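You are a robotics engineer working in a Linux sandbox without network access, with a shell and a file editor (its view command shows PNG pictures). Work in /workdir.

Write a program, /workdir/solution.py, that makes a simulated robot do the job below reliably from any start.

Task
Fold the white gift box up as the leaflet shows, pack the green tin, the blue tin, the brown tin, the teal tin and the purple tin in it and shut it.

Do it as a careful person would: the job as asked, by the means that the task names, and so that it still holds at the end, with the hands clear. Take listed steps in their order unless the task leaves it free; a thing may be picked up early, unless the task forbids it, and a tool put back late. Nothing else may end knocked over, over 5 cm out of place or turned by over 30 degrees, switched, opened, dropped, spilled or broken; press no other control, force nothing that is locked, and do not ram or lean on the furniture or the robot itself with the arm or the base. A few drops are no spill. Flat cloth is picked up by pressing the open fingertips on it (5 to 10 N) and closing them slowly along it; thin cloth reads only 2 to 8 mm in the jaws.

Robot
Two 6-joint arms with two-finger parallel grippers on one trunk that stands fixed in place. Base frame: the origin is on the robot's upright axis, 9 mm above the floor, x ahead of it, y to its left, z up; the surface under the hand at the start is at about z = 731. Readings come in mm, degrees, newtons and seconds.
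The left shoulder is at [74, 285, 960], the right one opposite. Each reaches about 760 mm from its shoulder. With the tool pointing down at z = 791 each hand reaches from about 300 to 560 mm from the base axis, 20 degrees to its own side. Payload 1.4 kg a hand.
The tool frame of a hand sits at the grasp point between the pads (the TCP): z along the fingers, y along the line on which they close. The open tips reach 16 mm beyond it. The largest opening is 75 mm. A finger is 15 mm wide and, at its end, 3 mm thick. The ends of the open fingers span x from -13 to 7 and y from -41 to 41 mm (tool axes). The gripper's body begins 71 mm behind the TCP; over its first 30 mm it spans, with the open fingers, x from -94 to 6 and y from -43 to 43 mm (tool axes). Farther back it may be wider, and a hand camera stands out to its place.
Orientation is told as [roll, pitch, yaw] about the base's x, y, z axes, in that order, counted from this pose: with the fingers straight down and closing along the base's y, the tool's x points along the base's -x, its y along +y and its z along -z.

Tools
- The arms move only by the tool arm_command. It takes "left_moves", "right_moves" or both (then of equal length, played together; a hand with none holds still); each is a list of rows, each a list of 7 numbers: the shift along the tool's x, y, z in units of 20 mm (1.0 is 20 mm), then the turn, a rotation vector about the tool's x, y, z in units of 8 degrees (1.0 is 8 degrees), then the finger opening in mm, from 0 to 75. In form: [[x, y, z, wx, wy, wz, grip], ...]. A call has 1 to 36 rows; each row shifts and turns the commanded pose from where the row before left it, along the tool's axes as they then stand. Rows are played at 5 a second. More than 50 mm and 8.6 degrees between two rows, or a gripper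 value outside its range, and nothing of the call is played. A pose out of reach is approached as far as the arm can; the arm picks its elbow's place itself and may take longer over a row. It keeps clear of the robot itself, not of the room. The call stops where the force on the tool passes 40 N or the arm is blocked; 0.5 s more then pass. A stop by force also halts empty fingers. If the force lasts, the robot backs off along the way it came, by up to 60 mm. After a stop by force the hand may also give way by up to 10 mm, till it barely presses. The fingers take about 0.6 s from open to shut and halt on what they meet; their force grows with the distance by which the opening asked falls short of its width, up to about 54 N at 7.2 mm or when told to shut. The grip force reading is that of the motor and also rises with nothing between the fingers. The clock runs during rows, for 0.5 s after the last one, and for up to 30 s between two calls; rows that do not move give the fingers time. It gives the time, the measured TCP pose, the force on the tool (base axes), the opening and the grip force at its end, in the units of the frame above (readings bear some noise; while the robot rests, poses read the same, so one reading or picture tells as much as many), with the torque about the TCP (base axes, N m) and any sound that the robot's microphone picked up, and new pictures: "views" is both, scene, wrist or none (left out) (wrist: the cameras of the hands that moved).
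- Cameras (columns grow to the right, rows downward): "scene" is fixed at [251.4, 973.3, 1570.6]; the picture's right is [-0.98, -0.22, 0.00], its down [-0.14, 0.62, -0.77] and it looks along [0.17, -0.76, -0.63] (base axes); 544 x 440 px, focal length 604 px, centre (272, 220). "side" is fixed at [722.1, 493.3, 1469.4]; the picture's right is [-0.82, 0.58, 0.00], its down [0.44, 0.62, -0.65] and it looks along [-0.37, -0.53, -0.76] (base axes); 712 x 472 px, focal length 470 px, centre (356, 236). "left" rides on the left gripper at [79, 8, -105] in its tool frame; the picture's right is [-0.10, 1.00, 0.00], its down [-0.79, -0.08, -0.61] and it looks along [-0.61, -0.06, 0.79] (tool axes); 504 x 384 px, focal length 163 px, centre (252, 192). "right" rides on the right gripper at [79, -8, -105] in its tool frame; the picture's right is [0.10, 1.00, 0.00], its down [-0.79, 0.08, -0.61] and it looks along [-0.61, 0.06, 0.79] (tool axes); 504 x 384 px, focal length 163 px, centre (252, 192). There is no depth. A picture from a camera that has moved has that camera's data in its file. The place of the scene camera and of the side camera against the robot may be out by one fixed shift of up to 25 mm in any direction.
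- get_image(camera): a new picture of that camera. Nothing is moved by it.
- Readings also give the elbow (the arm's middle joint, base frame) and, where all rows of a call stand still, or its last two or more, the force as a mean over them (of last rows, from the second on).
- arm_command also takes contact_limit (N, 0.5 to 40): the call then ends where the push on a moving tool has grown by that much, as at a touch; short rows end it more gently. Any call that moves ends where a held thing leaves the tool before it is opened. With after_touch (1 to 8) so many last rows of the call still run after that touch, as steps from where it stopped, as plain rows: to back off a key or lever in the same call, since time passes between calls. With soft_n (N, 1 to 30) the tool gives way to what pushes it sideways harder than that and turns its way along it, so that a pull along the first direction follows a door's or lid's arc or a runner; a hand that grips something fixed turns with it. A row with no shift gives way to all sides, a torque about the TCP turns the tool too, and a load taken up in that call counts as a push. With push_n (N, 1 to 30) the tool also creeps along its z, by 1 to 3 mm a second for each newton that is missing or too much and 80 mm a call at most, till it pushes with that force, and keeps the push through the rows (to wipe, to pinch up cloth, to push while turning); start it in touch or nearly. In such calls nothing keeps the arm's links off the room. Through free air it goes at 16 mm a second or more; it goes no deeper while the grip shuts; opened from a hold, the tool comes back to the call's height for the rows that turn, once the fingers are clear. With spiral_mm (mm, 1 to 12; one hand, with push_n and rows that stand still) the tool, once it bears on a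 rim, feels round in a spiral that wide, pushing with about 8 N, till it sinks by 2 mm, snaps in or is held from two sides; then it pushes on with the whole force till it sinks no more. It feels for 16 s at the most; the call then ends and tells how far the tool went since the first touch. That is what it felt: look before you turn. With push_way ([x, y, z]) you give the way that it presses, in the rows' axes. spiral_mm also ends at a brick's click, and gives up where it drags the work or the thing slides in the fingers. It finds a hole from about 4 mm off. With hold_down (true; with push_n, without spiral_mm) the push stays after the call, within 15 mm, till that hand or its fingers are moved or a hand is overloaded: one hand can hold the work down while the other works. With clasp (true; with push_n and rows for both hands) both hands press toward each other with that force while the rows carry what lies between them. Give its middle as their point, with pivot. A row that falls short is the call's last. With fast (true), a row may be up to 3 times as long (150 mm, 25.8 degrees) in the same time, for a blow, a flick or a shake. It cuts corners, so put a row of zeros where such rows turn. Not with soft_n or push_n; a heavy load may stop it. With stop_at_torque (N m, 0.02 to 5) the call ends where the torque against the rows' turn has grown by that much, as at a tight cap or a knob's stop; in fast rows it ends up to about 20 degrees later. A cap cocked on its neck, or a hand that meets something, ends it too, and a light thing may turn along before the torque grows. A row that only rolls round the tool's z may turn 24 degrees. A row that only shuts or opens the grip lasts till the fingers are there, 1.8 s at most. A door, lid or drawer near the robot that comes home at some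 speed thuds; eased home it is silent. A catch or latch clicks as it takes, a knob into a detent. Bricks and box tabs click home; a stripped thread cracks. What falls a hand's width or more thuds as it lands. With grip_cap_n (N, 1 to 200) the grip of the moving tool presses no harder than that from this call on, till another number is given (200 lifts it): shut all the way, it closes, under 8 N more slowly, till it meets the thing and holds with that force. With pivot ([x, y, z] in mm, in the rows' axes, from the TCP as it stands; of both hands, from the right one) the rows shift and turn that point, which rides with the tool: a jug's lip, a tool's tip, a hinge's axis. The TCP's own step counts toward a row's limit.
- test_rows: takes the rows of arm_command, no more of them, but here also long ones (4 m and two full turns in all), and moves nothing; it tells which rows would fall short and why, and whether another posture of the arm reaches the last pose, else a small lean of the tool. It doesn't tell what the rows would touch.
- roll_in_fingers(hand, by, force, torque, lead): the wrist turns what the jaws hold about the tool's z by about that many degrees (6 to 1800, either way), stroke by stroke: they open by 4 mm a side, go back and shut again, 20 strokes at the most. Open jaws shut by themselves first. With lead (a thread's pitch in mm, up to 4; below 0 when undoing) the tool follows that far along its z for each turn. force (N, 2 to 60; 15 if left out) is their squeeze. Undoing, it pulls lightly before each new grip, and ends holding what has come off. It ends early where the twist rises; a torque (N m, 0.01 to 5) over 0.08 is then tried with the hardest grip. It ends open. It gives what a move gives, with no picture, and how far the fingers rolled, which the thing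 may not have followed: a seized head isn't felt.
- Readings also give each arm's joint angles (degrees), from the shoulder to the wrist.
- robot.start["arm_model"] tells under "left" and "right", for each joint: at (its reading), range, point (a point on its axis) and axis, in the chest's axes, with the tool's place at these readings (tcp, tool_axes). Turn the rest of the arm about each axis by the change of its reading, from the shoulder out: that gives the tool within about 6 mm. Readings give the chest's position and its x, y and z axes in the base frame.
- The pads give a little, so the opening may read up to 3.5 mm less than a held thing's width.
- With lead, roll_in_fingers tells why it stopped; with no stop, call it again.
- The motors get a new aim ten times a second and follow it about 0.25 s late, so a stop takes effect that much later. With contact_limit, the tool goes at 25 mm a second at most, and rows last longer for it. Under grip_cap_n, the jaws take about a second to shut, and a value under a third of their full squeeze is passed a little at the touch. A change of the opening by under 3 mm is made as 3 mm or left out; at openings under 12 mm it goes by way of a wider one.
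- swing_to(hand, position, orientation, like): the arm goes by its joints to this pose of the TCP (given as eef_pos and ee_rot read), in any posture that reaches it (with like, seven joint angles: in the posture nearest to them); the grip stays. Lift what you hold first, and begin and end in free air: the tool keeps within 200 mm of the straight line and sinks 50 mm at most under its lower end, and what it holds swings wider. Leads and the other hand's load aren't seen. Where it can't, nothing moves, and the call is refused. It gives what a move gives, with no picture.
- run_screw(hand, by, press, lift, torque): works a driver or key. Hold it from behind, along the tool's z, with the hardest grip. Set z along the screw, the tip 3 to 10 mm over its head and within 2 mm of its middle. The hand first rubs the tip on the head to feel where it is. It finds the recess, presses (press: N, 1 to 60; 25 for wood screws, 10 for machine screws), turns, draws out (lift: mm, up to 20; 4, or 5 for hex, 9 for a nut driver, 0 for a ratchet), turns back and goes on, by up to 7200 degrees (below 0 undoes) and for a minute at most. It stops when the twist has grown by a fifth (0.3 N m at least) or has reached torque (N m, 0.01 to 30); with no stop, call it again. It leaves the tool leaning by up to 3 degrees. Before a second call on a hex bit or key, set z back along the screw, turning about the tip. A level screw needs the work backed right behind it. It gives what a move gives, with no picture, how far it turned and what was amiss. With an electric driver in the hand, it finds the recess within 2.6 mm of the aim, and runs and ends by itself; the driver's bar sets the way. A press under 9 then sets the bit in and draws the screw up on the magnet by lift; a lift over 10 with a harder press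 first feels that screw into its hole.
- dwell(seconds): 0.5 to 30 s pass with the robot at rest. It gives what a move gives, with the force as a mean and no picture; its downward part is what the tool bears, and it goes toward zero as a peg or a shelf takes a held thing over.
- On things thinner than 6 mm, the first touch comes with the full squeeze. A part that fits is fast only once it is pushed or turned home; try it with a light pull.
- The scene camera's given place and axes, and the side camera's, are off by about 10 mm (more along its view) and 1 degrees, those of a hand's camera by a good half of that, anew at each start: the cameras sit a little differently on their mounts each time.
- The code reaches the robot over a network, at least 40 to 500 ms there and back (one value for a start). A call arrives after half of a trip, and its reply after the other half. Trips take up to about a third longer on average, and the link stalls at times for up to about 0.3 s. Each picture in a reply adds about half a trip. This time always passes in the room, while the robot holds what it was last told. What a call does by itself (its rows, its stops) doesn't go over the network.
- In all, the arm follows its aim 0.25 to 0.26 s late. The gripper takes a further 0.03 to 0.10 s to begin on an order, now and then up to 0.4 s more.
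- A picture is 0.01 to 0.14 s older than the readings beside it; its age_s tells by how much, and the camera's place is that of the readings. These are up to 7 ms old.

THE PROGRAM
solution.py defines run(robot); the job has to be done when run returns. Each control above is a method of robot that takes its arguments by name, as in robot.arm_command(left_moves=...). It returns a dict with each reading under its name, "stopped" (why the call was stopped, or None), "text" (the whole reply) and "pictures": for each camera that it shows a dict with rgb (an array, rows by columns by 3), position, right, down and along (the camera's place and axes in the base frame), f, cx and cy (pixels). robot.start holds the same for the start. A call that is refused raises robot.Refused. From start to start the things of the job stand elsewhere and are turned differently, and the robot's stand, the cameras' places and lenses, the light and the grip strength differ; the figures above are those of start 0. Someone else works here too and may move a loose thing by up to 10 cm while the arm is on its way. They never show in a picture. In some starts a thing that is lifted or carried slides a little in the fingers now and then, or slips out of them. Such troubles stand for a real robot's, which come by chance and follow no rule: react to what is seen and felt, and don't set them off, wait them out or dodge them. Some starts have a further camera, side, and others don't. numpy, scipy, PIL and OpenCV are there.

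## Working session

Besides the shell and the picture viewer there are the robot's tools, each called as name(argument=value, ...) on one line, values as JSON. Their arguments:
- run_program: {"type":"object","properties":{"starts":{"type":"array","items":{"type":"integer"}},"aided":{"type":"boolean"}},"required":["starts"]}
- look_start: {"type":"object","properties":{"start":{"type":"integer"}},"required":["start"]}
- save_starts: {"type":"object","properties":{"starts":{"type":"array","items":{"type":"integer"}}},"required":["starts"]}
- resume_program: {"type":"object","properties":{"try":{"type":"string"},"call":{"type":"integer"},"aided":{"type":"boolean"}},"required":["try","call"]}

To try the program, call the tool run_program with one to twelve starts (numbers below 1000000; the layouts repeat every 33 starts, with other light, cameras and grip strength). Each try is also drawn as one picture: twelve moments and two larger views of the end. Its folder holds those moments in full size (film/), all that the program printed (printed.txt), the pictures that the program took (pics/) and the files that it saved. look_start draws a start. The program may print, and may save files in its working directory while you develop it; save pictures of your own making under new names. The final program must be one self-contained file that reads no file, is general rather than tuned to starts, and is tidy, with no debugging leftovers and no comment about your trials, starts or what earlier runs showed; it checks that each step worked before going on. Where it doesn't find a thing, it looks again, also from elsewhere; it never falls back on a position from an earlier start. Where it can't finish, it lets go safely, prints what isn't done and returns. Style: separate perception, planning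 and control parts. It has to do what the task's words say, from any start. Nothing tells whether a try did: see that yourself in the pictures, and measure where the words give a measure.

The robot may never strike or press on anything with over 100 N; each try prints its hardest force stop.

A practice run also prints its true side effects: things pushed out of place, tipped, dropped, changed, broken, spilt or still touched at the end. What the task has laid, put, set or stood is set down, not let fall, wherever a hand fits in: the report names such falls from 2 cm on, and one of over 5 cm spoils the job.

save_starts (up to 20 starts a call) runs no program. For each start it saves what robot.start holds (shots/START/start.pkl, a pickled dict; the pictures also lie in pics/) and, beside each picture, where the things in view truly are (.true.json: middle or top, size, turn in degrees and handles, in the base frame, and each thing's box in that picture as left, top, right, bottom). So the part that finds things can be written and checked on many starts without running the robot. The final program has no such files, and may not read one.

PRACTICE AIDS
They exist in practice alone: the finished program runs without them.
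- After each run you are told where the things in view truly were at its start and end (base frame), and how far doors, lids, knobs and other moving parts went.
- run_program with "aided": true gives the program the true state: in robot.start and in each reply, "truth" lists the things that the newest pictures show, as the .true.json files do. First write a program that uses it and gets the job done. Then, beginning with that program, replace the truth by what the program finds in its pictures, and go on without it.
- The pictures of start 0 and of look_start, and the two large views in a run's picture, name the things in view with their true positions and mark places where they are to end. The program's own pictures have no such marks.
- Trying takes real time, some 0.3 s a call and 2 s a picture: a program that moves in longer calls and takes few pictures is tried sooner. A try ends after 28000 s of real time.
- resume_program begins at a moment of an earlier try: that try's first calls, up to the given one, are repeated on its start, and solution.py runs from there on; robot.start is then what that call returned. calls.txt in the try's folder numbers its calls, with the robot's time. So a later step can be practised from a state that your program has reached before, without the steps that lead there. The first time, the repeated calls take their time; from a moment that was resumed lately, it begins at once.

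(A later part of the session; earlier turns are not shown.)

```bash
cd /workdir && ls && wc -l src/* && cat mk.sh && cat exp/harness.py
```

```text
__pycache__
crop.py
data
dev.py
dr.sh
dry.py
ed.py
exp
last.sh
mk.sh
mont.py
ov.py
pics
qd.py
runs
shots
show.sh
smoke.py
solution.py
src
start0
t_blk.py
t_col.py
t_dbg.py
t_feas.py
t_find.py
t_map.py
t_tin.py
t_tinr.py
top.py
tr.py
ts.py
v
vw.py
   117 src/a_geom.py
   158 src/b_arm.py
    65 src/c_box.py
   446 src/d_see.py
   104 src/d_seeb.py
    63 src/d_seec.py
   275 src/e_plan.py
   377 src/e_strokes.py
   220 src/e_tsteps.py
   127 src/f_ctl.py
   279 src/g_job.py
  2231 total
cd /workdir; cat src/*.py exp/harness.py > solution.py; echo "$1" >> solution.py; [ -n "$2" ] && cat exp/$2.py >> solution.py; python3 -m py_compile solution.py


import time,pickle,traceback,copy
RESUME=None;UNTIL=99;AID=True
np.set_printoptions(suppress=True,precision=1,linewidth=200)
TN={'left side':'side-','right side':'side+','left front ear':'front ear-','right front ear':'front ear+','left back ear':'back ear-','right back ear':'back ear+','front wall':'front','wall top':'rim','inner wall':'inner','back wall':'back','lid':'lid','left lid wing':'wing-','right lid wing':'wing+','lid flap':'flap'}
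def f0(v): return '['+' '.join(f'{x:.0f}' for x in v)+']'
def fpr(c):
    e=Rotation.from_matrix(c.marks[-1].swing@c.attitude@np.diag([-1.,1,-1])).as_euler('ZXY',degrees=True)
    return f'{c.hand[0]}{f0(c.marks[0].point[:2])}({e[0]:.0f},{-e[2]:.0f},{e[1]:.0f})'+''.join(f' {k}={v:.0f}' for k,v in c.least.items() if v<1)
class Spy:
    def __init__(s,robot):
        s.r=robot;s.start=robot.start;s.Refused=robot.Refused;s.n=0;s.calls=[];s.ang={};s.tins=[];s.place=None;s.take(robot.start)
    def take(s,r):
        if r.get('truth'): s.tins=[t['centre'] for t in r['truth'] if t['name']=='tin']
        for t in r.get('truth',[]):
            if t['name']=='white gift box': s.place=vec(*t['centre'][:2],t['foot_top_z'][0],t['yaw']);s.tilt=t['tilt']
            elif 'now' in t and t['name'][15:] in TN: s.ang[TN[t['name'][15:]]]=t['now']
    def __getattr__(s,k):
        def f(**kw):
            if k=='test_rows':
                r=s.r.test_rows(**kw);s.n+=1;s.tr=r['text'];return r
            r=getattr(s.r,k)(**kw);s.n+=1;s.take(r);s.calls.append((s.n,k,kw,{a:b for a,b in r.items() if a!='pictures'}))
            extra=[l for l in r['text'].split('\n') if not l.startswith(('stops so','left_','right_','time_s','chest','left joints allow','right joints allow','taken')) and 'so far' not in l]
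            if extra: print('   !!',s.n,[e.replace('hand out of reach, approached as far as the arm can','OOR')[:110] for e in extra])
            return r
        return f
class Stop(Exception): pass
def pack_view(v): return dict(name=v.name,png=cv2.imencode('.png',v.rgb)[1],pic={k:x for k,x in v.picture.items() if k!='rgb'},joints=v.joints,gaps=v.gaps,**v.dev)
_vi=View.__init__
def _vinit(s,name,picture,*a): _vi(s,name,picture,*a);s.picture=picture
View.__init__=_vinit
class DevJob(Job):
    def __init__(s,robot):
        s.spy=Spy(robot);s.ck=ck=RESUME and pickle.load(open('/workdir/runs/%s/%s.ck'%RESUME,'rb'));s.views=[];s.checks=[]
        if ck: s.spy.start=ck['start'];vars(s.spy).update(ck['spy'])
        super().__init__(s.spy);E=s.estimator;view=s.rig.view;s.at=ck['at'] if ck else -1
        def spied(camera):
            v=view(camera);v.dev=dict(n=s.spy.n,ang=dict(s.spy.ang),place=s.spy.place,tins=s.spy.tins,state=E.state.copy(),cov=E.covariance.astype('f4'),loose=dict(s.scene.loose),packed=dict(s.scene.packed),doing=s.doing,k=len(s.views));s.views.append(pack_view(v));return v
        s.rig.view=spied
        if ck:
            E.state,E.covariance=ck['E'];vars(s.rig).update(ck['rig']);s.rig.aim={h:Aim(**a) for h,a in ck['aim'].items()}
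            B=s.scene.bench=Bench.__new__(Bench);B.frame=ck['frame'];B.distances=ck['dist'].astype('f4');s.scene.loose,s.scene.packed=ck['tins'];vars(s).update(ck.get('job',{}))
    def save(s,at):
        if at>UNTIL: raise Stop
        E=s.estimator;B=s.scene.bench
        pickle.dump(dict(at=at,start=dict(s.spy.start),spy={k:getattr(s.spy,k) for k in ('n','ang','place','tins')},E=(E.state,E.covariance),aim={h:vars(a) for h,a in s.rig.aim.items()},
            rig={k:v for k,v in vars(s.rig).items() if k not in ('robot','arms','estimator','aim','view')},frame=B.frame,dist=np.minimum(B.distances,255).round().astype('u1'),tins=(s.scene.loose,s.scene.packed),job={k:getattr(s,k) for k in ('locked',) if hasattr(s,k)}),open(f'{at}.ck','wb'))
    def report(s,tag,names=()):
        E=s.estimator;a=E.angles();t=s.spy.ang
        print(f'  {tag} #{s.spy.n} box{f0(E.part("place"))}'+(f' err{f0(E.part("place")-s.spy.place)}' if s.spy.place is not None else ''),*[f'{k}={a[k]:.0f}/{t.get(k,np.nan):.0f}' for k in a if k in names or abs(a[k]-t.get(k,a[k]))>7])
    def tins(s):
        T=np.array(s.spy.tins).reshape(-1,3);print('  tins',*[f'{c[:2]}{f0(p[:2])}'+(f'e{np.linalg.norm((T-p)[:,:2],axis=1).min():.0f}' if len(T) else '') for c,p in s.scene.loose.items()])
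    def survey(s):
        if not s.ck: super().survey();s.report('survey');s.tins()
    def fold(s,step):
        at=s.steps.index(step);at+=at==len(s.steps)-1
        if at>=s.at: s.save(at);print(f'{at} {step.label} #{s.spy.n}');super().fold(step)
    def pack(s):
        at=len(s.steps)-1
        if at>=s.at: s.save(at);print(f'{at} pack #{s.spy.n}');s.tins();super().pack()
    def check(s,step,*a):
        r=super().check(step,*a);s.report('check',step.leaves)
        for k,v in s.spy.ang.items():
            if AID and abs(s.estimator.angles()[k]-v)>12: s.estimator.expect_angle(k,v,3)
        return r
    def follow(s,c,*a,**k):
        n=s.spy.n;FEEL.clear()
        try: super().follow(c,*a,**k)
        finally: print('   ',fpr(c),f'#{n}',f0(c.goal) if hasattr(c,'goal') else '',*FEEL)
    def make_room(s,step):
        b=s.estimator.box();super().make_room(step)
        if not np.allclose(b,s.estimator.box()): s.report('moved')
_fe=Estimator.feel
def _feel(s,*a):
    m=_fe(s,*a);FEEL.append(f'{m:.1f}');return m
FEEL=[];Estimator.feel=_feel
_bp=better_place
def better_place(*a):
    r=_bp(*a);print('  goal',f0([*r[0][:2,3],azimuth(r[0][:3,0])]),r[1]);return r
_run=run
def run(robot):
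    global Job
    jobs=[];t=time.time();c=time.process_time()
    def Job(r): jobs.append(DevJob(r));return jobs[0]
    try: _run(robot)
    except Stop: pass
    except Exception: print(traceback.format_exc()[-900:])
    j=jobs[0];print(f'END {time.time()-t:.0f}s cpu {time.process_time()-c:.0f}s calls {j.spy.n} views {len(j.views)}',vars(j.spy).get('tr','')[:50])
    pickle.dump(j.spy.calls,open('calls.pkl','wb'));pickle.dump((dict(j.spy.start),j.views),open('views.pkl','wb'));print(' '*3100+'.')
```

```bash
cd /workdir && cat src/g_job.py
```

```text
class Job:
    """Makes the strokes one after another and checks what each has done."""

    ATTEMPTS = 4

    def __init__(self, robot):
        self.rig, self.cameras = Rig(robot), list(robot.start["pictures"])
        self.eyes = [vec(*picture["position"]) for name, picture in robot.start["pictures"].items() if name not in HANDS]
        self.estimator = self.rig.estimator
        self.scene, self.steps = Scene(self.estimator), folding_steps()
        self.engaged, self.tried, self.doing = [], [], "looking for the box"

    def run(self):
        self.survey()
        for step in self.steps[:-1]:
            self.fold(step)
        self.pack()
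        self.fold(self.steps[-1])

    # Looking

    def planner(self):
        return Planner(self.scene)

    def look(self, cameras, without=()):
        views = [self.rig.view(camera) for camera in cameras]
        for view in views:
            self.scene.follow_box(view, without)
        return views

    def survey(self):
        for facing in (0, 35, -35):
            if facing:
                self.rig.play({hand: [Aim(tool_at(apply(self.rig.tool(hand), TIPS), attitude(facing, 15), TIPS), OPEN)]
                               for hand in HANDS[:1]})
            views = [self.rig.view(camera) for camera in self.cameras]
            if self.scene.find_blank(views):
                break
        else:
            raise Trouble("the box is nowhere to be seen")
        self.scene.survey(views)
        for along in ((190, -200), (40, -340)):
            for hand, offset in zip(HANDS, along):
                self.look_over(hand, apply(self.estimator.box(), offset * EY))
            self.scene.survey([self.rig.view(hand) for hand in HANDS])
        self.rest(*HANDS)
        self.scene.survey([self.rig.view(camera) for camera in self.cameras])

    def look_over(self, hand, point):
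        """Bring a hand's camera to where it sees across the bench past a point."""
        across, planner = self.scene.bench.frame[:3, 0], self.planner()
        spots = [point + (x, y, height) for height, x, y in product((210, 290), (-30, 30, -90), (0, -70, 70, -140))]
        self.go_to(planner.best(lookouts(planner, point + 190 * across, spots), [hand], self.others()))

    def check(self, step, views):
        """Read off the pictures which angles a step has left."""
        views = views + self.look(self.cameras, step.scans[0][0])
        for trials in step.scans:
            self.scene.read_angles(views, trials)
        for view in views[-len(self.cameras):]:
            self.scene.follow_box(view)
        self.scene.follow_tins(views[-len(self.cameras):])

    # Moving

    def others(self):
        planner = self.planner()
        return {other_hand(hand): planner.spheres(hand, self.rig.commanded[hand], self.rig.tool(hand)) for hand in HANDS}

    def go_to(self, choice):
        hand, aim = choice.hand, choice.hover.aim(choice.attitude).placed(self.estimator.box())
        now = self.rig.aim[hand]
        if steps_between(now.tool, aim.tool, 20, 6) > 1:
            way = self.planner().way(hand, now.tool, aim.tool, max(aim.gap, now.gap), self.others()[hand])
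            self.rig.play({hand: [Aim(tool, aim.gap) for tool in way[2::3]] + [aim]})

    def rest(self, *hands):
        for hand in hands:
            self.go_to(resting_place(self.planner(), hand, self.eyes, self.others()))

    def approach(self, choice, without=()):
        """Go to where a stroke begins and make sure that the box is still where it was planned for."""
        before = self.estimator.box()
        self.go_to(choice)
        view = self.look([choice.hand], without)[0]
        if steps_between(before, self.estimator.box(), 25, 8) > 1:
            raise Trouble("the box has moved")
        return view

    def follow(self, choice, helper=None, partner=None, holding=False):
        """Lead a hand through its marks. A helper braces against its push; a partner moves along with it."""
        rig, paths = self.rig, {}
        movers, braced = [choice] + [partner] * bool(partner), helper and rig.aim[helper.hand]
        self.engaged += movers
        self.tried = [(mover.hand, mover.tools[0]) for mover in movers]
        for marks in zip(*[[mover.hover] + mover.marks for mover in movers]):
            for mover, mark in zip(movers, marks):
                paths.setdefault(mover.hand, []).append(mark.aim(mover.attitude).placed(self.estimator.box()))
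            mark, aim = marks[0], paths[choice.hand][-1]
            if helper:
                push = aim.force * (1, 1, 0)
                paths.setdefault(helper.hand, []).append(
                    Aim(braced.tool, braced.gap, braced.force - push / 2 if mark.support else -push))
            if mark.then:
                rig.play(paths, holding)
                paths = {}
            if mark.then == "settle":
                rig.settle(choice.hand)
            elif mark.then == "feel":
                for mover, mark in zip(movers, marks):
                    self.feel(mover, mark)
            elif mark.then == "gripped":
                if rig.gap(choice.hand) < aim.opening() + 0.8:
                    raise Trouble("there is nothing between the fingers")
            elif mark.then:
                rig.wait(mark.then)
        if paths:
            rig.play(paths)

    def feel(self, choice, mark):
        """Correct the height by fingertips that bear on the bench, going lower if they don't yet."""
        for _ in range(2):
            if self.estimator.feel(choice.hand, self.rig.joints(choice.hand), mark.spot, mark.point[2]) > -3:
                return
            self.rig.play({choice.hand: [mark.aim(choice.attitude).placed(self.estimator.box())]})

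    def let_go(self, choice):
        """Take the load off a hand where it is, then draw it away."""
        hand, rig = choice.hand, self.rig
        aim, tool = rig.aim[hand], rig.tool(hand)
        gap = min(OPEN, rig.gap(hand) + 16) if rig.gap(hand) > aim.opening() + 0.8 or 0 < aim.gap < 15 else aim.gap
        away = self.estimator.box()[:3, :3] @ choice.away if choice.away else -70 * tool[:3, 2]
        self.engaged = [other for other in self.engaged if other is not choice]
        rig.play({hand: [aim.toward(Aim(tool, aim.gap, shut=aim.shut), share) for share in (0.4, 0.8, 1)]
                  + [Aim(tool, gap, stride=8), Aim(pose(None, away) @ tool, gap, stride=15)]})

    def clear_hands(self, *first):
        hands = list(first)
        for choice in self.engaged[::-1]:
            self.let_go(choice)
            hands.append(choice.hand)
        self.rest(*dict.fromkeys(hands + list(HANDS)))

    def perform(self, choice, **how):
        self.follow(choice, **how)
        self.engaged = [other for other in self.engaged if other is how.get("helper")]

    # Folding

    def fold(self, step):
        self.doing = step.label
        for _ in range(self.ATTEMPTS):
            views = []
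            try:
                self.make_room(step)
                views = self.make_strokes(step)
            except Trouble as trouble:
                print(f"{step.label}: {trouble}")
            self.estimator.expect_shift(4, 2)
            self.clear_hands()
            self.check(step, views)
            if step.done(self.estimator.angles()):
                return self.scene.setbacks.clear()
            self.scene.setbacks += self.tried
        raise Trouble("the fold doesn't hold")

    def make_strokes(self, step):
        """Gives the picture that the working hand takes of its fold."""
        choice, helper, _ = plan_step(self.planner(), step)
        if hasattr(choice, "y"):
            choice.marks = choice.script(helper.y - choice.y)
        self.approach(helper)
        self.follow(helper)
        if step.strokes is shut_lid:
            self.expect(helper.marks[-1].angles, 6)
        self.approach(choice)
        if step.strokes is roll_front:
            clicks = self.rig.clicks
            self.follow(choice, helper)
            if np.linalg.norm(self.rig.miss(choice.hand)) > 15:
                raise Trouble("the inner wall hasn't come down")
            self.expect(step.leaves, 6)
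            self.let_go(helper)
            choice = self.click_tabs(choice, clicks)
        else:
            self.perform(choice, helper=helper)
            self.expect(step.leaves, 6)
        views = self.look([choice.hand], step.scans[0][0])
        self.rest(choice.hand)
        return views

    def expect(self, angles, spread):
        for name, angle in angles.items():
            self.estimator.expect_angle(name, angle, spread)

    def click_tabs(self, clasp, clicks):
        """Press the clasped front wall down till both tabs have been heard."""
        for _ in range(2):
            press = rim_press(self.planner(), clasp)
            self.approach(press, ["front"])
            self.perform(press, helper=clasp)
            if self.rig.clicks >= clicks + 2:
                break
            self.scene.setbacks += self.tried
        return press

    def has_room(self, steps):
        """Whether the first of these steps can be made here, and with a loosening the fold that it is for."""
        return all(step_cost(self.planner(), step) < FAIR for step in steps[:1 + (steps[0].strokes in (loosen_front, loosen_lid))])

    def make_room(self, step):
        """Where a step is hard to make, move the box, and first the tins that are in its way."""
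        alike = [later for later in self.steps[self.steps.index(step):] if later.suits == step.suits]
        if self.has_room(alike):
            return
        goal, colours, swept = better_place(self.scene, alike)
        for colour in colours:
            self.move_tin(colour, lambda: tin_parking(self.scene, colour, swept, self.scene.loose[colour]))
        for moves in range(4):
            near = steps_between(self.estimator.box(), goal, 9, 3)
            if near == 1 or moves and near < 4 and self.has_room(alike):
                return
            choice, partner, _ = box_move(self.planner(), goal)
            for mover in filter(None, (choice, partner)):
                self.approach(mover)
            self.perform(choice, partner=partner)
            self.estimator.expect_shift(10, 4, goal)
            self.clear_hands(choice.hand)
            self.look(self.cameras)

    # Packing

    def move_tin(self, colour, plan):
        """Make a planned stroke on a tin once the hand's camera has seen it where the plan has it."""
        for _ in range(self.ATTEMPTS):
            choice = plan()
            self.rest(other_hand(choice.hand))
            view, expected = self.approach(choice), self.scene.loose[colour]
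            place, score = find_tin(self.estimator, view, colour, expected, 130)
            if score < 0.5:
                break
            self.scene.loose[colour] = place
            if np.linalg.norm(place - expected) < 15:
                box = self.estimator.box()
                choice.marks = choice.script(apply(inverse(box), place))
                self.perform(choice, holding=True)
                self.scene.loose[colour] = apply(box, choice.goal)
                return choice
        raise Trouble(f"the {colour} tin isn't where it was")

    def pack(self):
        scene = self.scene
        for _ in range(5 * self.ATTEMPTS):
            if len(scene.packed) == len(TIN_HUES):
                return self.clear_hands()
            box = self.estimator.box()
            colour = min(scene.loose, key=lambda name: np.linalg.norm(scene.loose[name] - apply(box, (-40, -150, 0))))
            self.doing = f"packing the {colour} tin"
            try:
                if tin_packing(scene, colour):
                    scene.packed[colour] = self.move_tin(colour, partial(tin_packing, scene, colour)).goal
                    del scene.loose[colour]
                else:
                    self.move_tin(colour, partial(tin_drag, scene, colour))
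            except Trouble as trouble:
                print(f"{self.doing}: {trouble}")
                self.clear_hands()
                scene.follow_tins(self.look(self.cameras))
        raise Trouble("it can't be got into the box")


def run(robot):
    job = Job(robot)
    try:
        job.run()
    except (Trouble, robot.Refused) as trouble:
        print(f"Not done from {job.doing} on: {trouble}")
```

```bash
cd /workdir && cat src/a_geom.py src/b_arm.py src/c_box.py
```

```text
import re
from contextlib import suppress
from functools import partial
from itertools import compress, product
from types import SimpleNamespace

import cv2
import numpy as np
from scipy import ndimage
from scipy.spatial.transform import Rotation

HANDS = ("left", "right")
EX, EY, EZ = np.eye(3)


# ---------------------------------------------------------------------------
# Geometry
# ---------------------------------------------------------------------------

def vec(*values):
    return np.array(values, float)


def unit(v):
    v = np.asarray(v, float)
    return v / np.maximum(np.linalg.norm(v, axis=-1, keepdims=True), 1e-12)


def turn(axis, degrees):
    """Rotation matrix about an axis."""
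    return Rotation.from_rotvec(unit(axis) * np.radians(degrees)).as_matrix()


def pose(rotation=None, position=(0, 0, 0)):
    result = np.eye(4)
    if rotation is not None:
        result[:3, :3] = rotation
    result[:3, 3] = position
    return result


def twist(values):
    """Pose from a shift (mm) and a rotation vector (degrees)."""
    return pose(Rotation.from_rotvec(np.radians(values[3:])).as_matrix(), values[:3])


def inverse(frame):
    return pose(frame[:3, :3].T, -frame[:3, :3].T @ frame[:3, 3])


def apply(frame, points):
    return np.asarray(points, float) @ frame[:3, :3].T + frame[:3, 3]


def about(point, axis, degrees):
    """Rigid motion that turns about an axis through a point."""
    rotation = turn(axis, degrees)
    return pose(rotation, np.asarray(point, float) - rotation @ point)


def rotation_between(a, b):
    """Rotation vector (degrees, in a's axes) from pose a to pose b."""
    return np.degrees(Rotation.from_matrix(a[:3, :3].T @ b[:3, :3]).as_rotvec())


def blend(a, b, share):
    rotation = a[:3, :3] @ Rotation.from_rotvec(np.radians(rotation_between(a, b)) * share).as_matrix()
    return pose(rotation, a[:3, 3] + share * (b[:3, 3] - a[:3, 3]))


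def heading(degrees):
    angle = np.radians(degrees)
    return np.stack([np.cos(angle), np.sin(angle), 0 * angle], -1)


def square_grid(step, reach):
    span = step * np.arange(-(reach // step), reach // step + 1.0)
    return np.stack(np.meshgrid(span, span, 0.0), -1).reshape(-1, 3)


def sin(degrees):
    return np.sin(np.radians(degrees))


def cos(degrees):
    return np.cos(np.radians(degrees))


def azimuth(v):
    return float(np.degrees(np.arctan2(v[1], v[0])))


def wrap(degrees):
    return (degrees + 180) % 360 - 180


def attitude(facing, pitch=0.0, roll=0.0):
    """Tool axes: fingers down and camera looking toward `facing`, then the
    fingers swung forward by `pitch` and to the hand's left by `roll`."""
    return turn(EZ, facing) @ turn(EX, roll) @ turn(EY, -pitch) @ np.diag([-1.0, 1, -1])


def tool_at(point, rotation, spot=(0, 0, 16)):
    """Tool pose that puts a spot of the hand (tool axes) on a point."""
    return pose(rotation, np.asarray(point, float) - rotation @ np.asarray(spot, float))


def behind_spheres(rays, centres, radii):
    """Whether unit rays from the origin meet any of the spheres."""
    return (rays @ centres.T > np.sqrt(np.maximum((centres ** 2).sum(1) - radii ** 2, 1))).any(-1)


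def steps_between(a, b, millimetres, degrees):
    """How many steps of at most that size lead from one pose to the other."""
    return int(max(1, np.ceil(np.linalg.norm(b[:3, 3] - a[:3, 3]) / millimetres),
                   np.ceil(np.linalg.norm(rotation_between(a, b)) / degrees)))


# ---------------------------------------------------------------------------
# Robot model
# ---------------------------------------------------------------------------

FINGER_END = 17.7
TIPS = (-1, 0, FINGER_END)
OPEN = 75.0


def other_hand(hand):
    return HANDS[hand == "left"]


def finger_spot(side, gap, x=0.0, z=FINGER_END):
    """A point on the pad of the finger on the tool's +y (1) or -y (-1) side."""
    return vec(x, side * gap / 2, z)


class ArmModel:
    """Closed-form kinematics and a hull of spheres for one arm."""

    JOINTS = [0, 1, 3, 4, 5, 6]
    STIFFNESS = np.radians([80, 80, 80, 10, 10, 10])
    FLEX = vec(0.18, 0.035, 0.06, 0.35, 0.45, 0.4)
    FRICTION = vec(0.15, 0.36, 0.24, 0.22, 0.2, 0.16)
    FINGER_HULL = np.array([
        (1, 1, 10, 5), (0, 2, 1, 7), (-1, 3, -12, 8), (-15, 3, -12, 7), (-1, 6, -27, 9),
        (-16, 6, -27, 9), (-30, 5, -27, 8), (-3, 9, -44, 12), (-24, 9, -44, 12), (-46, 8, -44, 11),
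        (-4, 11, -60, 14), (-30, 11, -60, 14), (-55, 11, -58, 13), (-76, 10, -58, 18)], float)
    BODY_HULL = np.array(
        [(x, y, -76, 19) for x in (-12, -45, -78) for y in (-30, 0, 30)]
        + [(-44, 0, z, 32) for z in (-100, -125, -150, -175)] + [(-82, 0, -98, 18)], float)

    def __init__(self, name, start):
        model = start["arm_model"][name]
        at = np.array(model["at"])[self.JOINTS]
        points = np.array(model["point"])[self.JOINTS] + start["chest position"]
        axes = np.array(model["axis"])[self.JOINTS]
        tool = pose(Rotation.from_matrix(np.array(model["tool_axes"]).T).as_matrix(),
                    np.add(model["tcp"], start["chest position"]))
        self.limits = np.array(model["range"])[self.JOINTS]
        self.mirror = np.sign(axes[0, 2])
        self.base = vec(*points[0, :2], points[1, 2])
        out = heading(self.mirror * at[0])
        forearm = points[3] - points[2]
        wrist = points[5] + axes[5] * ((points[4] - points[5]) @ axes[5])
        self.shoulder = (points[1] - self.base) @ out
        self.upper = np.linalg.norm(points[2] - points[1])
        self.fore = np.linalg.norm(forearm)
        self.crank = at[1] + at[2] - np.degrees(np.arctan2(forearm @ out, forearm[2]))
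        self.link = np.linalg.norm(wrist - points[3])
        self.wrist = apply(inverse(tool), wrist)
        self.camera = inverse(tool_reading(start, name)) @ camera_pose(start["pictures"][name])

    @staticmethod
    def _pitched(out, degrees):
        a = np.radians(degrees)[..., None]
        return np.sin(a) * out + np.cos(a) * EZ

    def _plane(self, q1):
        a = np.radians(self.mirror * q1)
        return (np.stack([np.cos(a), np.sin(a), 0 * a], -1), np.stack([-np.sin(a), np.cos(a), 0 * a], -1))

    def chain(self, q):
        """Tool pose, and a point on and the direction of each joint's axis."""
        q = np.asarray(q, float)
        out, across = self._plane(q[..., 0])
        pitch = q[..., 1:4].sum(-1)
        shoulder = self.base + self.shoulder * out
        elbow = shoulder + self.upper * self._pitched(out, q[..., 1])
        knuckle = elbow + self.fore * self._pitched(out, q[..., 1] + q[..., 2] - self.crank)
        along, back = self._pitched(out, pitch), self._pitched(out, pitch + 90)
        wrist = knuckle + self.link * along
        swing = np.radians(self.mirror * (q[..., 4] - 90))[..., None]
        spin = np.radians(self.mirror * q[..., 5])[..., None]
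        z = np.cos(swing) * along - np.sin(swing) * across
        x = np.cos(spin) * back + np.sin(spin) * np.cross(z, back)
        tool = np.zeros(q.shape[:-1] + (4, 4))
        tool[..., :3, :3] = np.stack([x, np.cross(z, x), z], -1)
        tool[..., :3, 3] = wrist - tool[..., :3, :3] @ self.wrist
        tool[..., 3, 3] = 1
        points = np.stack([self.base + 0 * out, shoulder, elbow, knuckle, wrist, wrist], -2)
        axes = np.stack([self.mirror * EZ + 0 * out, across, across, across, self.mirror * back, self.mirror * z], -2)
        return tool, points, axes

    def solve(self, tool):
        """Joint angles for tool poses, and how far (mm or degrees) they stay within reach."""
        wrist = tool[..., :3, 3] + tool[..., :3, :3] @ self.wrist - self.base
        q1 = self.mirror * np.degrees(np.arctan2(wrist[..., 1], wrist[..., 0]))
        out, across = self._plane(q1)
        x, z = tool[..., :3, 0], tool[..., :3, 2]
        q5 = 90 - self.mirror * np.degrees(np.arcsin(np.clip((z * across).sum(-1), -1, 1)))
        pitch = np.degrees(np.arctan2((z * out).sum(-1), z[..., 2])) % 360
        back = self._pitched(out, pitch + 90)
        q6 = self.mirror * np.degrees(np.arctan2((x * np.cross(z, back)).sum(-1), (x * back).sum(-1)))
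        knuckle = wrist - self.link * self._pitched(out, pitch) - self.shoulder * out
        span = np.linalg.norm(knuckle, axis=-1)
        bend = np.arccos(np.clip((span ** 2 - self.upper ** 2 - self.fore ** 2) / (2 * self.upper * self.fore), -1, 1))
        q2 = np.degrees(np.arctan2((knuckle * out).sum(-1), knuckle[..., 2])
                        - np.arctan2(self.fore * np.sin(bend), self.upper + self.fore * np.cos(bend)))
        q3 = np.degrees(bend) + self.crank
        q = np.stack([q1, q2, q3, pitch - q2 - q3, q5, q6], -1)
        margin = np.minimum(q - self.limits[:, 0], self.limits[:, 1] - q).min(-1)
        return q, np.minimum(margin, self.upper + self.fore - span)

    def levers(self, q):
        """Joint torques (N m) for each newton and each N m that the fingertips exert."""
        tool, points, axes = self.chain(q)
        tips = tool[..., None, :3, 3] + FINGER_END * tool[..., None, :3, 2]
        return np.cross(axes, tips - points) / 1000, axes

    def give(self, q, force, torque):
        """How far (degrees) the joints give way when the fingertips exert a force and a torque."""
        per_force, per_torque = self.levers(q)
        return (per_force @ force + per_torque @ torque) * (1 / self.STIFFNESS + self.FLEX)

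    def weight_torques(self, q):
        tool, points, axes = self.chain(q)
        _, shoulder, elbow, knuckle, wrist, _ = np.moveaxis(points, -2, 0)
        masses = [(2, 1.4, (shoulder + elbow) / 2), (3, 1.0, (elbow + knuckle) / 2),
                  (4, 0.5, wrist - 45 * axes[..., 4, :]), (5, 1.0, tool[..., :3, :] @ (-42, 0, -115, 1))]
        return sum(np.cross(centre[..., None, :] - points, axes)[..., 2] * mass * 0.00981 * (np.arange(6) < joints)
                   for joints, mass, centre in masses)

    def hand_hull(self, gap):
        """Spheres (x, y, z, radius) in tool axes: fingers, body and camera."""
        finger = self.FINGER_HULL + (0, gap / 2, 0, 0)
        lens = self.camera[:3, 3] - 12 * self.camera[:3, 2]
        rod = [(x, lens[1] / 2, lens[2], 9) for x in np.arange(-5, lens[0] - 15, 17)]
        return np.vstack([finger, finger * (1, -1, 1, 1), self.BODY_HULL, rod, [(*lens, 19)]])

    def hull(self, tool, gap):
        """Centres and radii of spheres around the hand (first) and the arm."""
        hand = self.hand_hull(gap)
        _, points, axes = self.chain(self.solve(tool)[0])
        shoulder, elbow, knuckle, wrist = (points[..., i, :] for i in (1, 2, 3, 4))
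        ahead = unit(knuckle - elbow)
        lift = np.cross(ahead, axes[..., 1, :])
        motor = -self.mirror * axes[..., 4, :]
        arm = [(wrist + 66 * motor, 41), ((wrist + knuckle) / 2 + 25 * motor, 38),
               (knuckle, 54), (elbow, 55), (elbow + 40 * lift + 31 * ahead, 82)]
        arm += [(knuckle + t * (elbow + 58 * lift - knuckle), max(34, 19 + 45 * t)) for t in np.arange(1, 6) / 6]
        arm += [(shoulder + t * (elbow - shoulder), 44) for t in (0.2, 0.4, 0.6, 0.8)]
        centres = np.einsum("...ij,kj->...ki", tool[..., :3, :3], hand[:, :3]) + tool[..., None, :3, 3]
        return (np.concatenate([centres, np.stack([c for c, _ in arm], -2)], -2),
                np.r_[hand[:, 3], [r for _, r in arm]])


def tool_reading(reply, name):
    rotation = Rotation.from_euler("xyz", reply[name + "_ee_rot"], degrees=True).as_matrix()
    return pose(rotation @ np.diag([-1.0, 1, -1]), reply[name + "_eef_pos"])


def camera_pose(picture):
    axes = np.column_stack([picture["right"], picture["down"], picture["along"]])
    return pose(Rotation.from_matrix(axes).as_matrix(), picture["position"])


# ---------------------------------------------------------------------------
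# Box model.  Box axes: origin on the bench under the middle of the floor,
# y from the front wall toward the lid, z up.
# ---------------------------------------------------------------------------

CARD = 3.0
HALF_WIDTH, HALF_DEPTH, WALL = 91.5, 96.5, 43.0
EAR_HINGE, LID_HINGE, FLAP_HINGE, WING_HINGE = 93.3, 139.5, 322.7, 87.7


class Panel:
    """A stiff piece of the blank. Its outline runs anticlockwise as it lies flat;
    the last edge (last corner to first) is the crease that joins it to its parent."""

    def __init__(self, parent, outline, free_edges):
        self.parent = parent
        self.outline = np.array([(x, y, CARD / 2) for x, y in outline])
        self.free_edges = free_edges
        self.hinge = (self.outline[0] + self.outline[-1]) / 2
        self.axis = unit(self.outline[0] - self.outline[-1])

    def mirrored(self, parent):
        last = len(self.outline) - 2
        return Panel(parent, [(-x, y) for x, y, _ in self.outline[::-1]], [last - i for i in self.free_edges])


def both_halves(half):
    return half + [(-x, y) for x, y in half[::-1]]


def cut_blank():
    side = Panel("floor", [(91.5, -93.3), (135, -93.3), (135, 93.3), (91.5, 93.3)], [1])
    front_ear = Panel("side+", [(95.2, -93.3), (95.2, -149.3), (123, -149.3), (133.4, -129.5), (133.4, -93.3)], [0, 1, 2, 3])
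    back_ear = Panel("side+", [(133.4, 93.3), (133.4, 124), (123.3, 144), (95.2, 144), (95.2, 93.3)], [0, 1, 2, 3])
    wing = Panel("lid", [(87.7, 145), (102, 152.5), (113, 165), (123.3, 184), (123.3, 304), (87.7, 319)], [0, 1, 2, 3, 4])
    return {
        "floor": Panel(None, both_halves([(91.5, -96.5), (91.5, 96.5)]), []),
        "side+": side, "side-": side.mirrored("floor"),
        "front ear+": front_ear, "front ear-": front_ear.mirrored("side-"),
        "back ear+": back_ear, "back ear-": back_ear.mirrored("side-"),
        "front": Panel("floor", both_halves([(-93.3, -96.5), (-93.3, -139.5)]), [0, 2]),
        "rim": Panel("front", both_halves([(-89.5, -139.5), (-89.5, -146.3)]), [0, 2]),
        "inner": Panel("rim", both_halves([(-89.5, -146.3), (-87.3, -187), (-68, -187), (-66, -190.3), (-35, -190.3),
                                           (-33, -187)]), [0, 1, 3, 5, 7, 9, 10]),
        "back": Panel("floor", both_halves([(91.5, 96.5), (91.5, 139.5)]), [0, 2]),
        "lid": Panel("back", both_halves([(87.7, 139.5), (87.7, 322.7)]), []),
        "wing+": wing, "wing-": wing.mirrored("lid"),
        "flap": Panel("lid", both_halves([(83, 322.7), (71, 358)]), [0, 1, 2]),
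    }


PANELS = cut_blank()
CREASES = [name for name in PANELS if name != "floor"]
SLOTS = [(-69, -32, -92.2, -87.8), (32, 69, -92.2, -87.8)]


def panel_frames(angles):
    """Where each panel of the flat blank has gone, given the crease angles."""
    frames = {"floor": np.eye(4)}
    for name in CREASES:
        panel = PANELS[name]
        frames[name] = frames[panel.parent] @ about(panel.hinge, panel.axis, angles.get(name, 0.0))
    return frames
```

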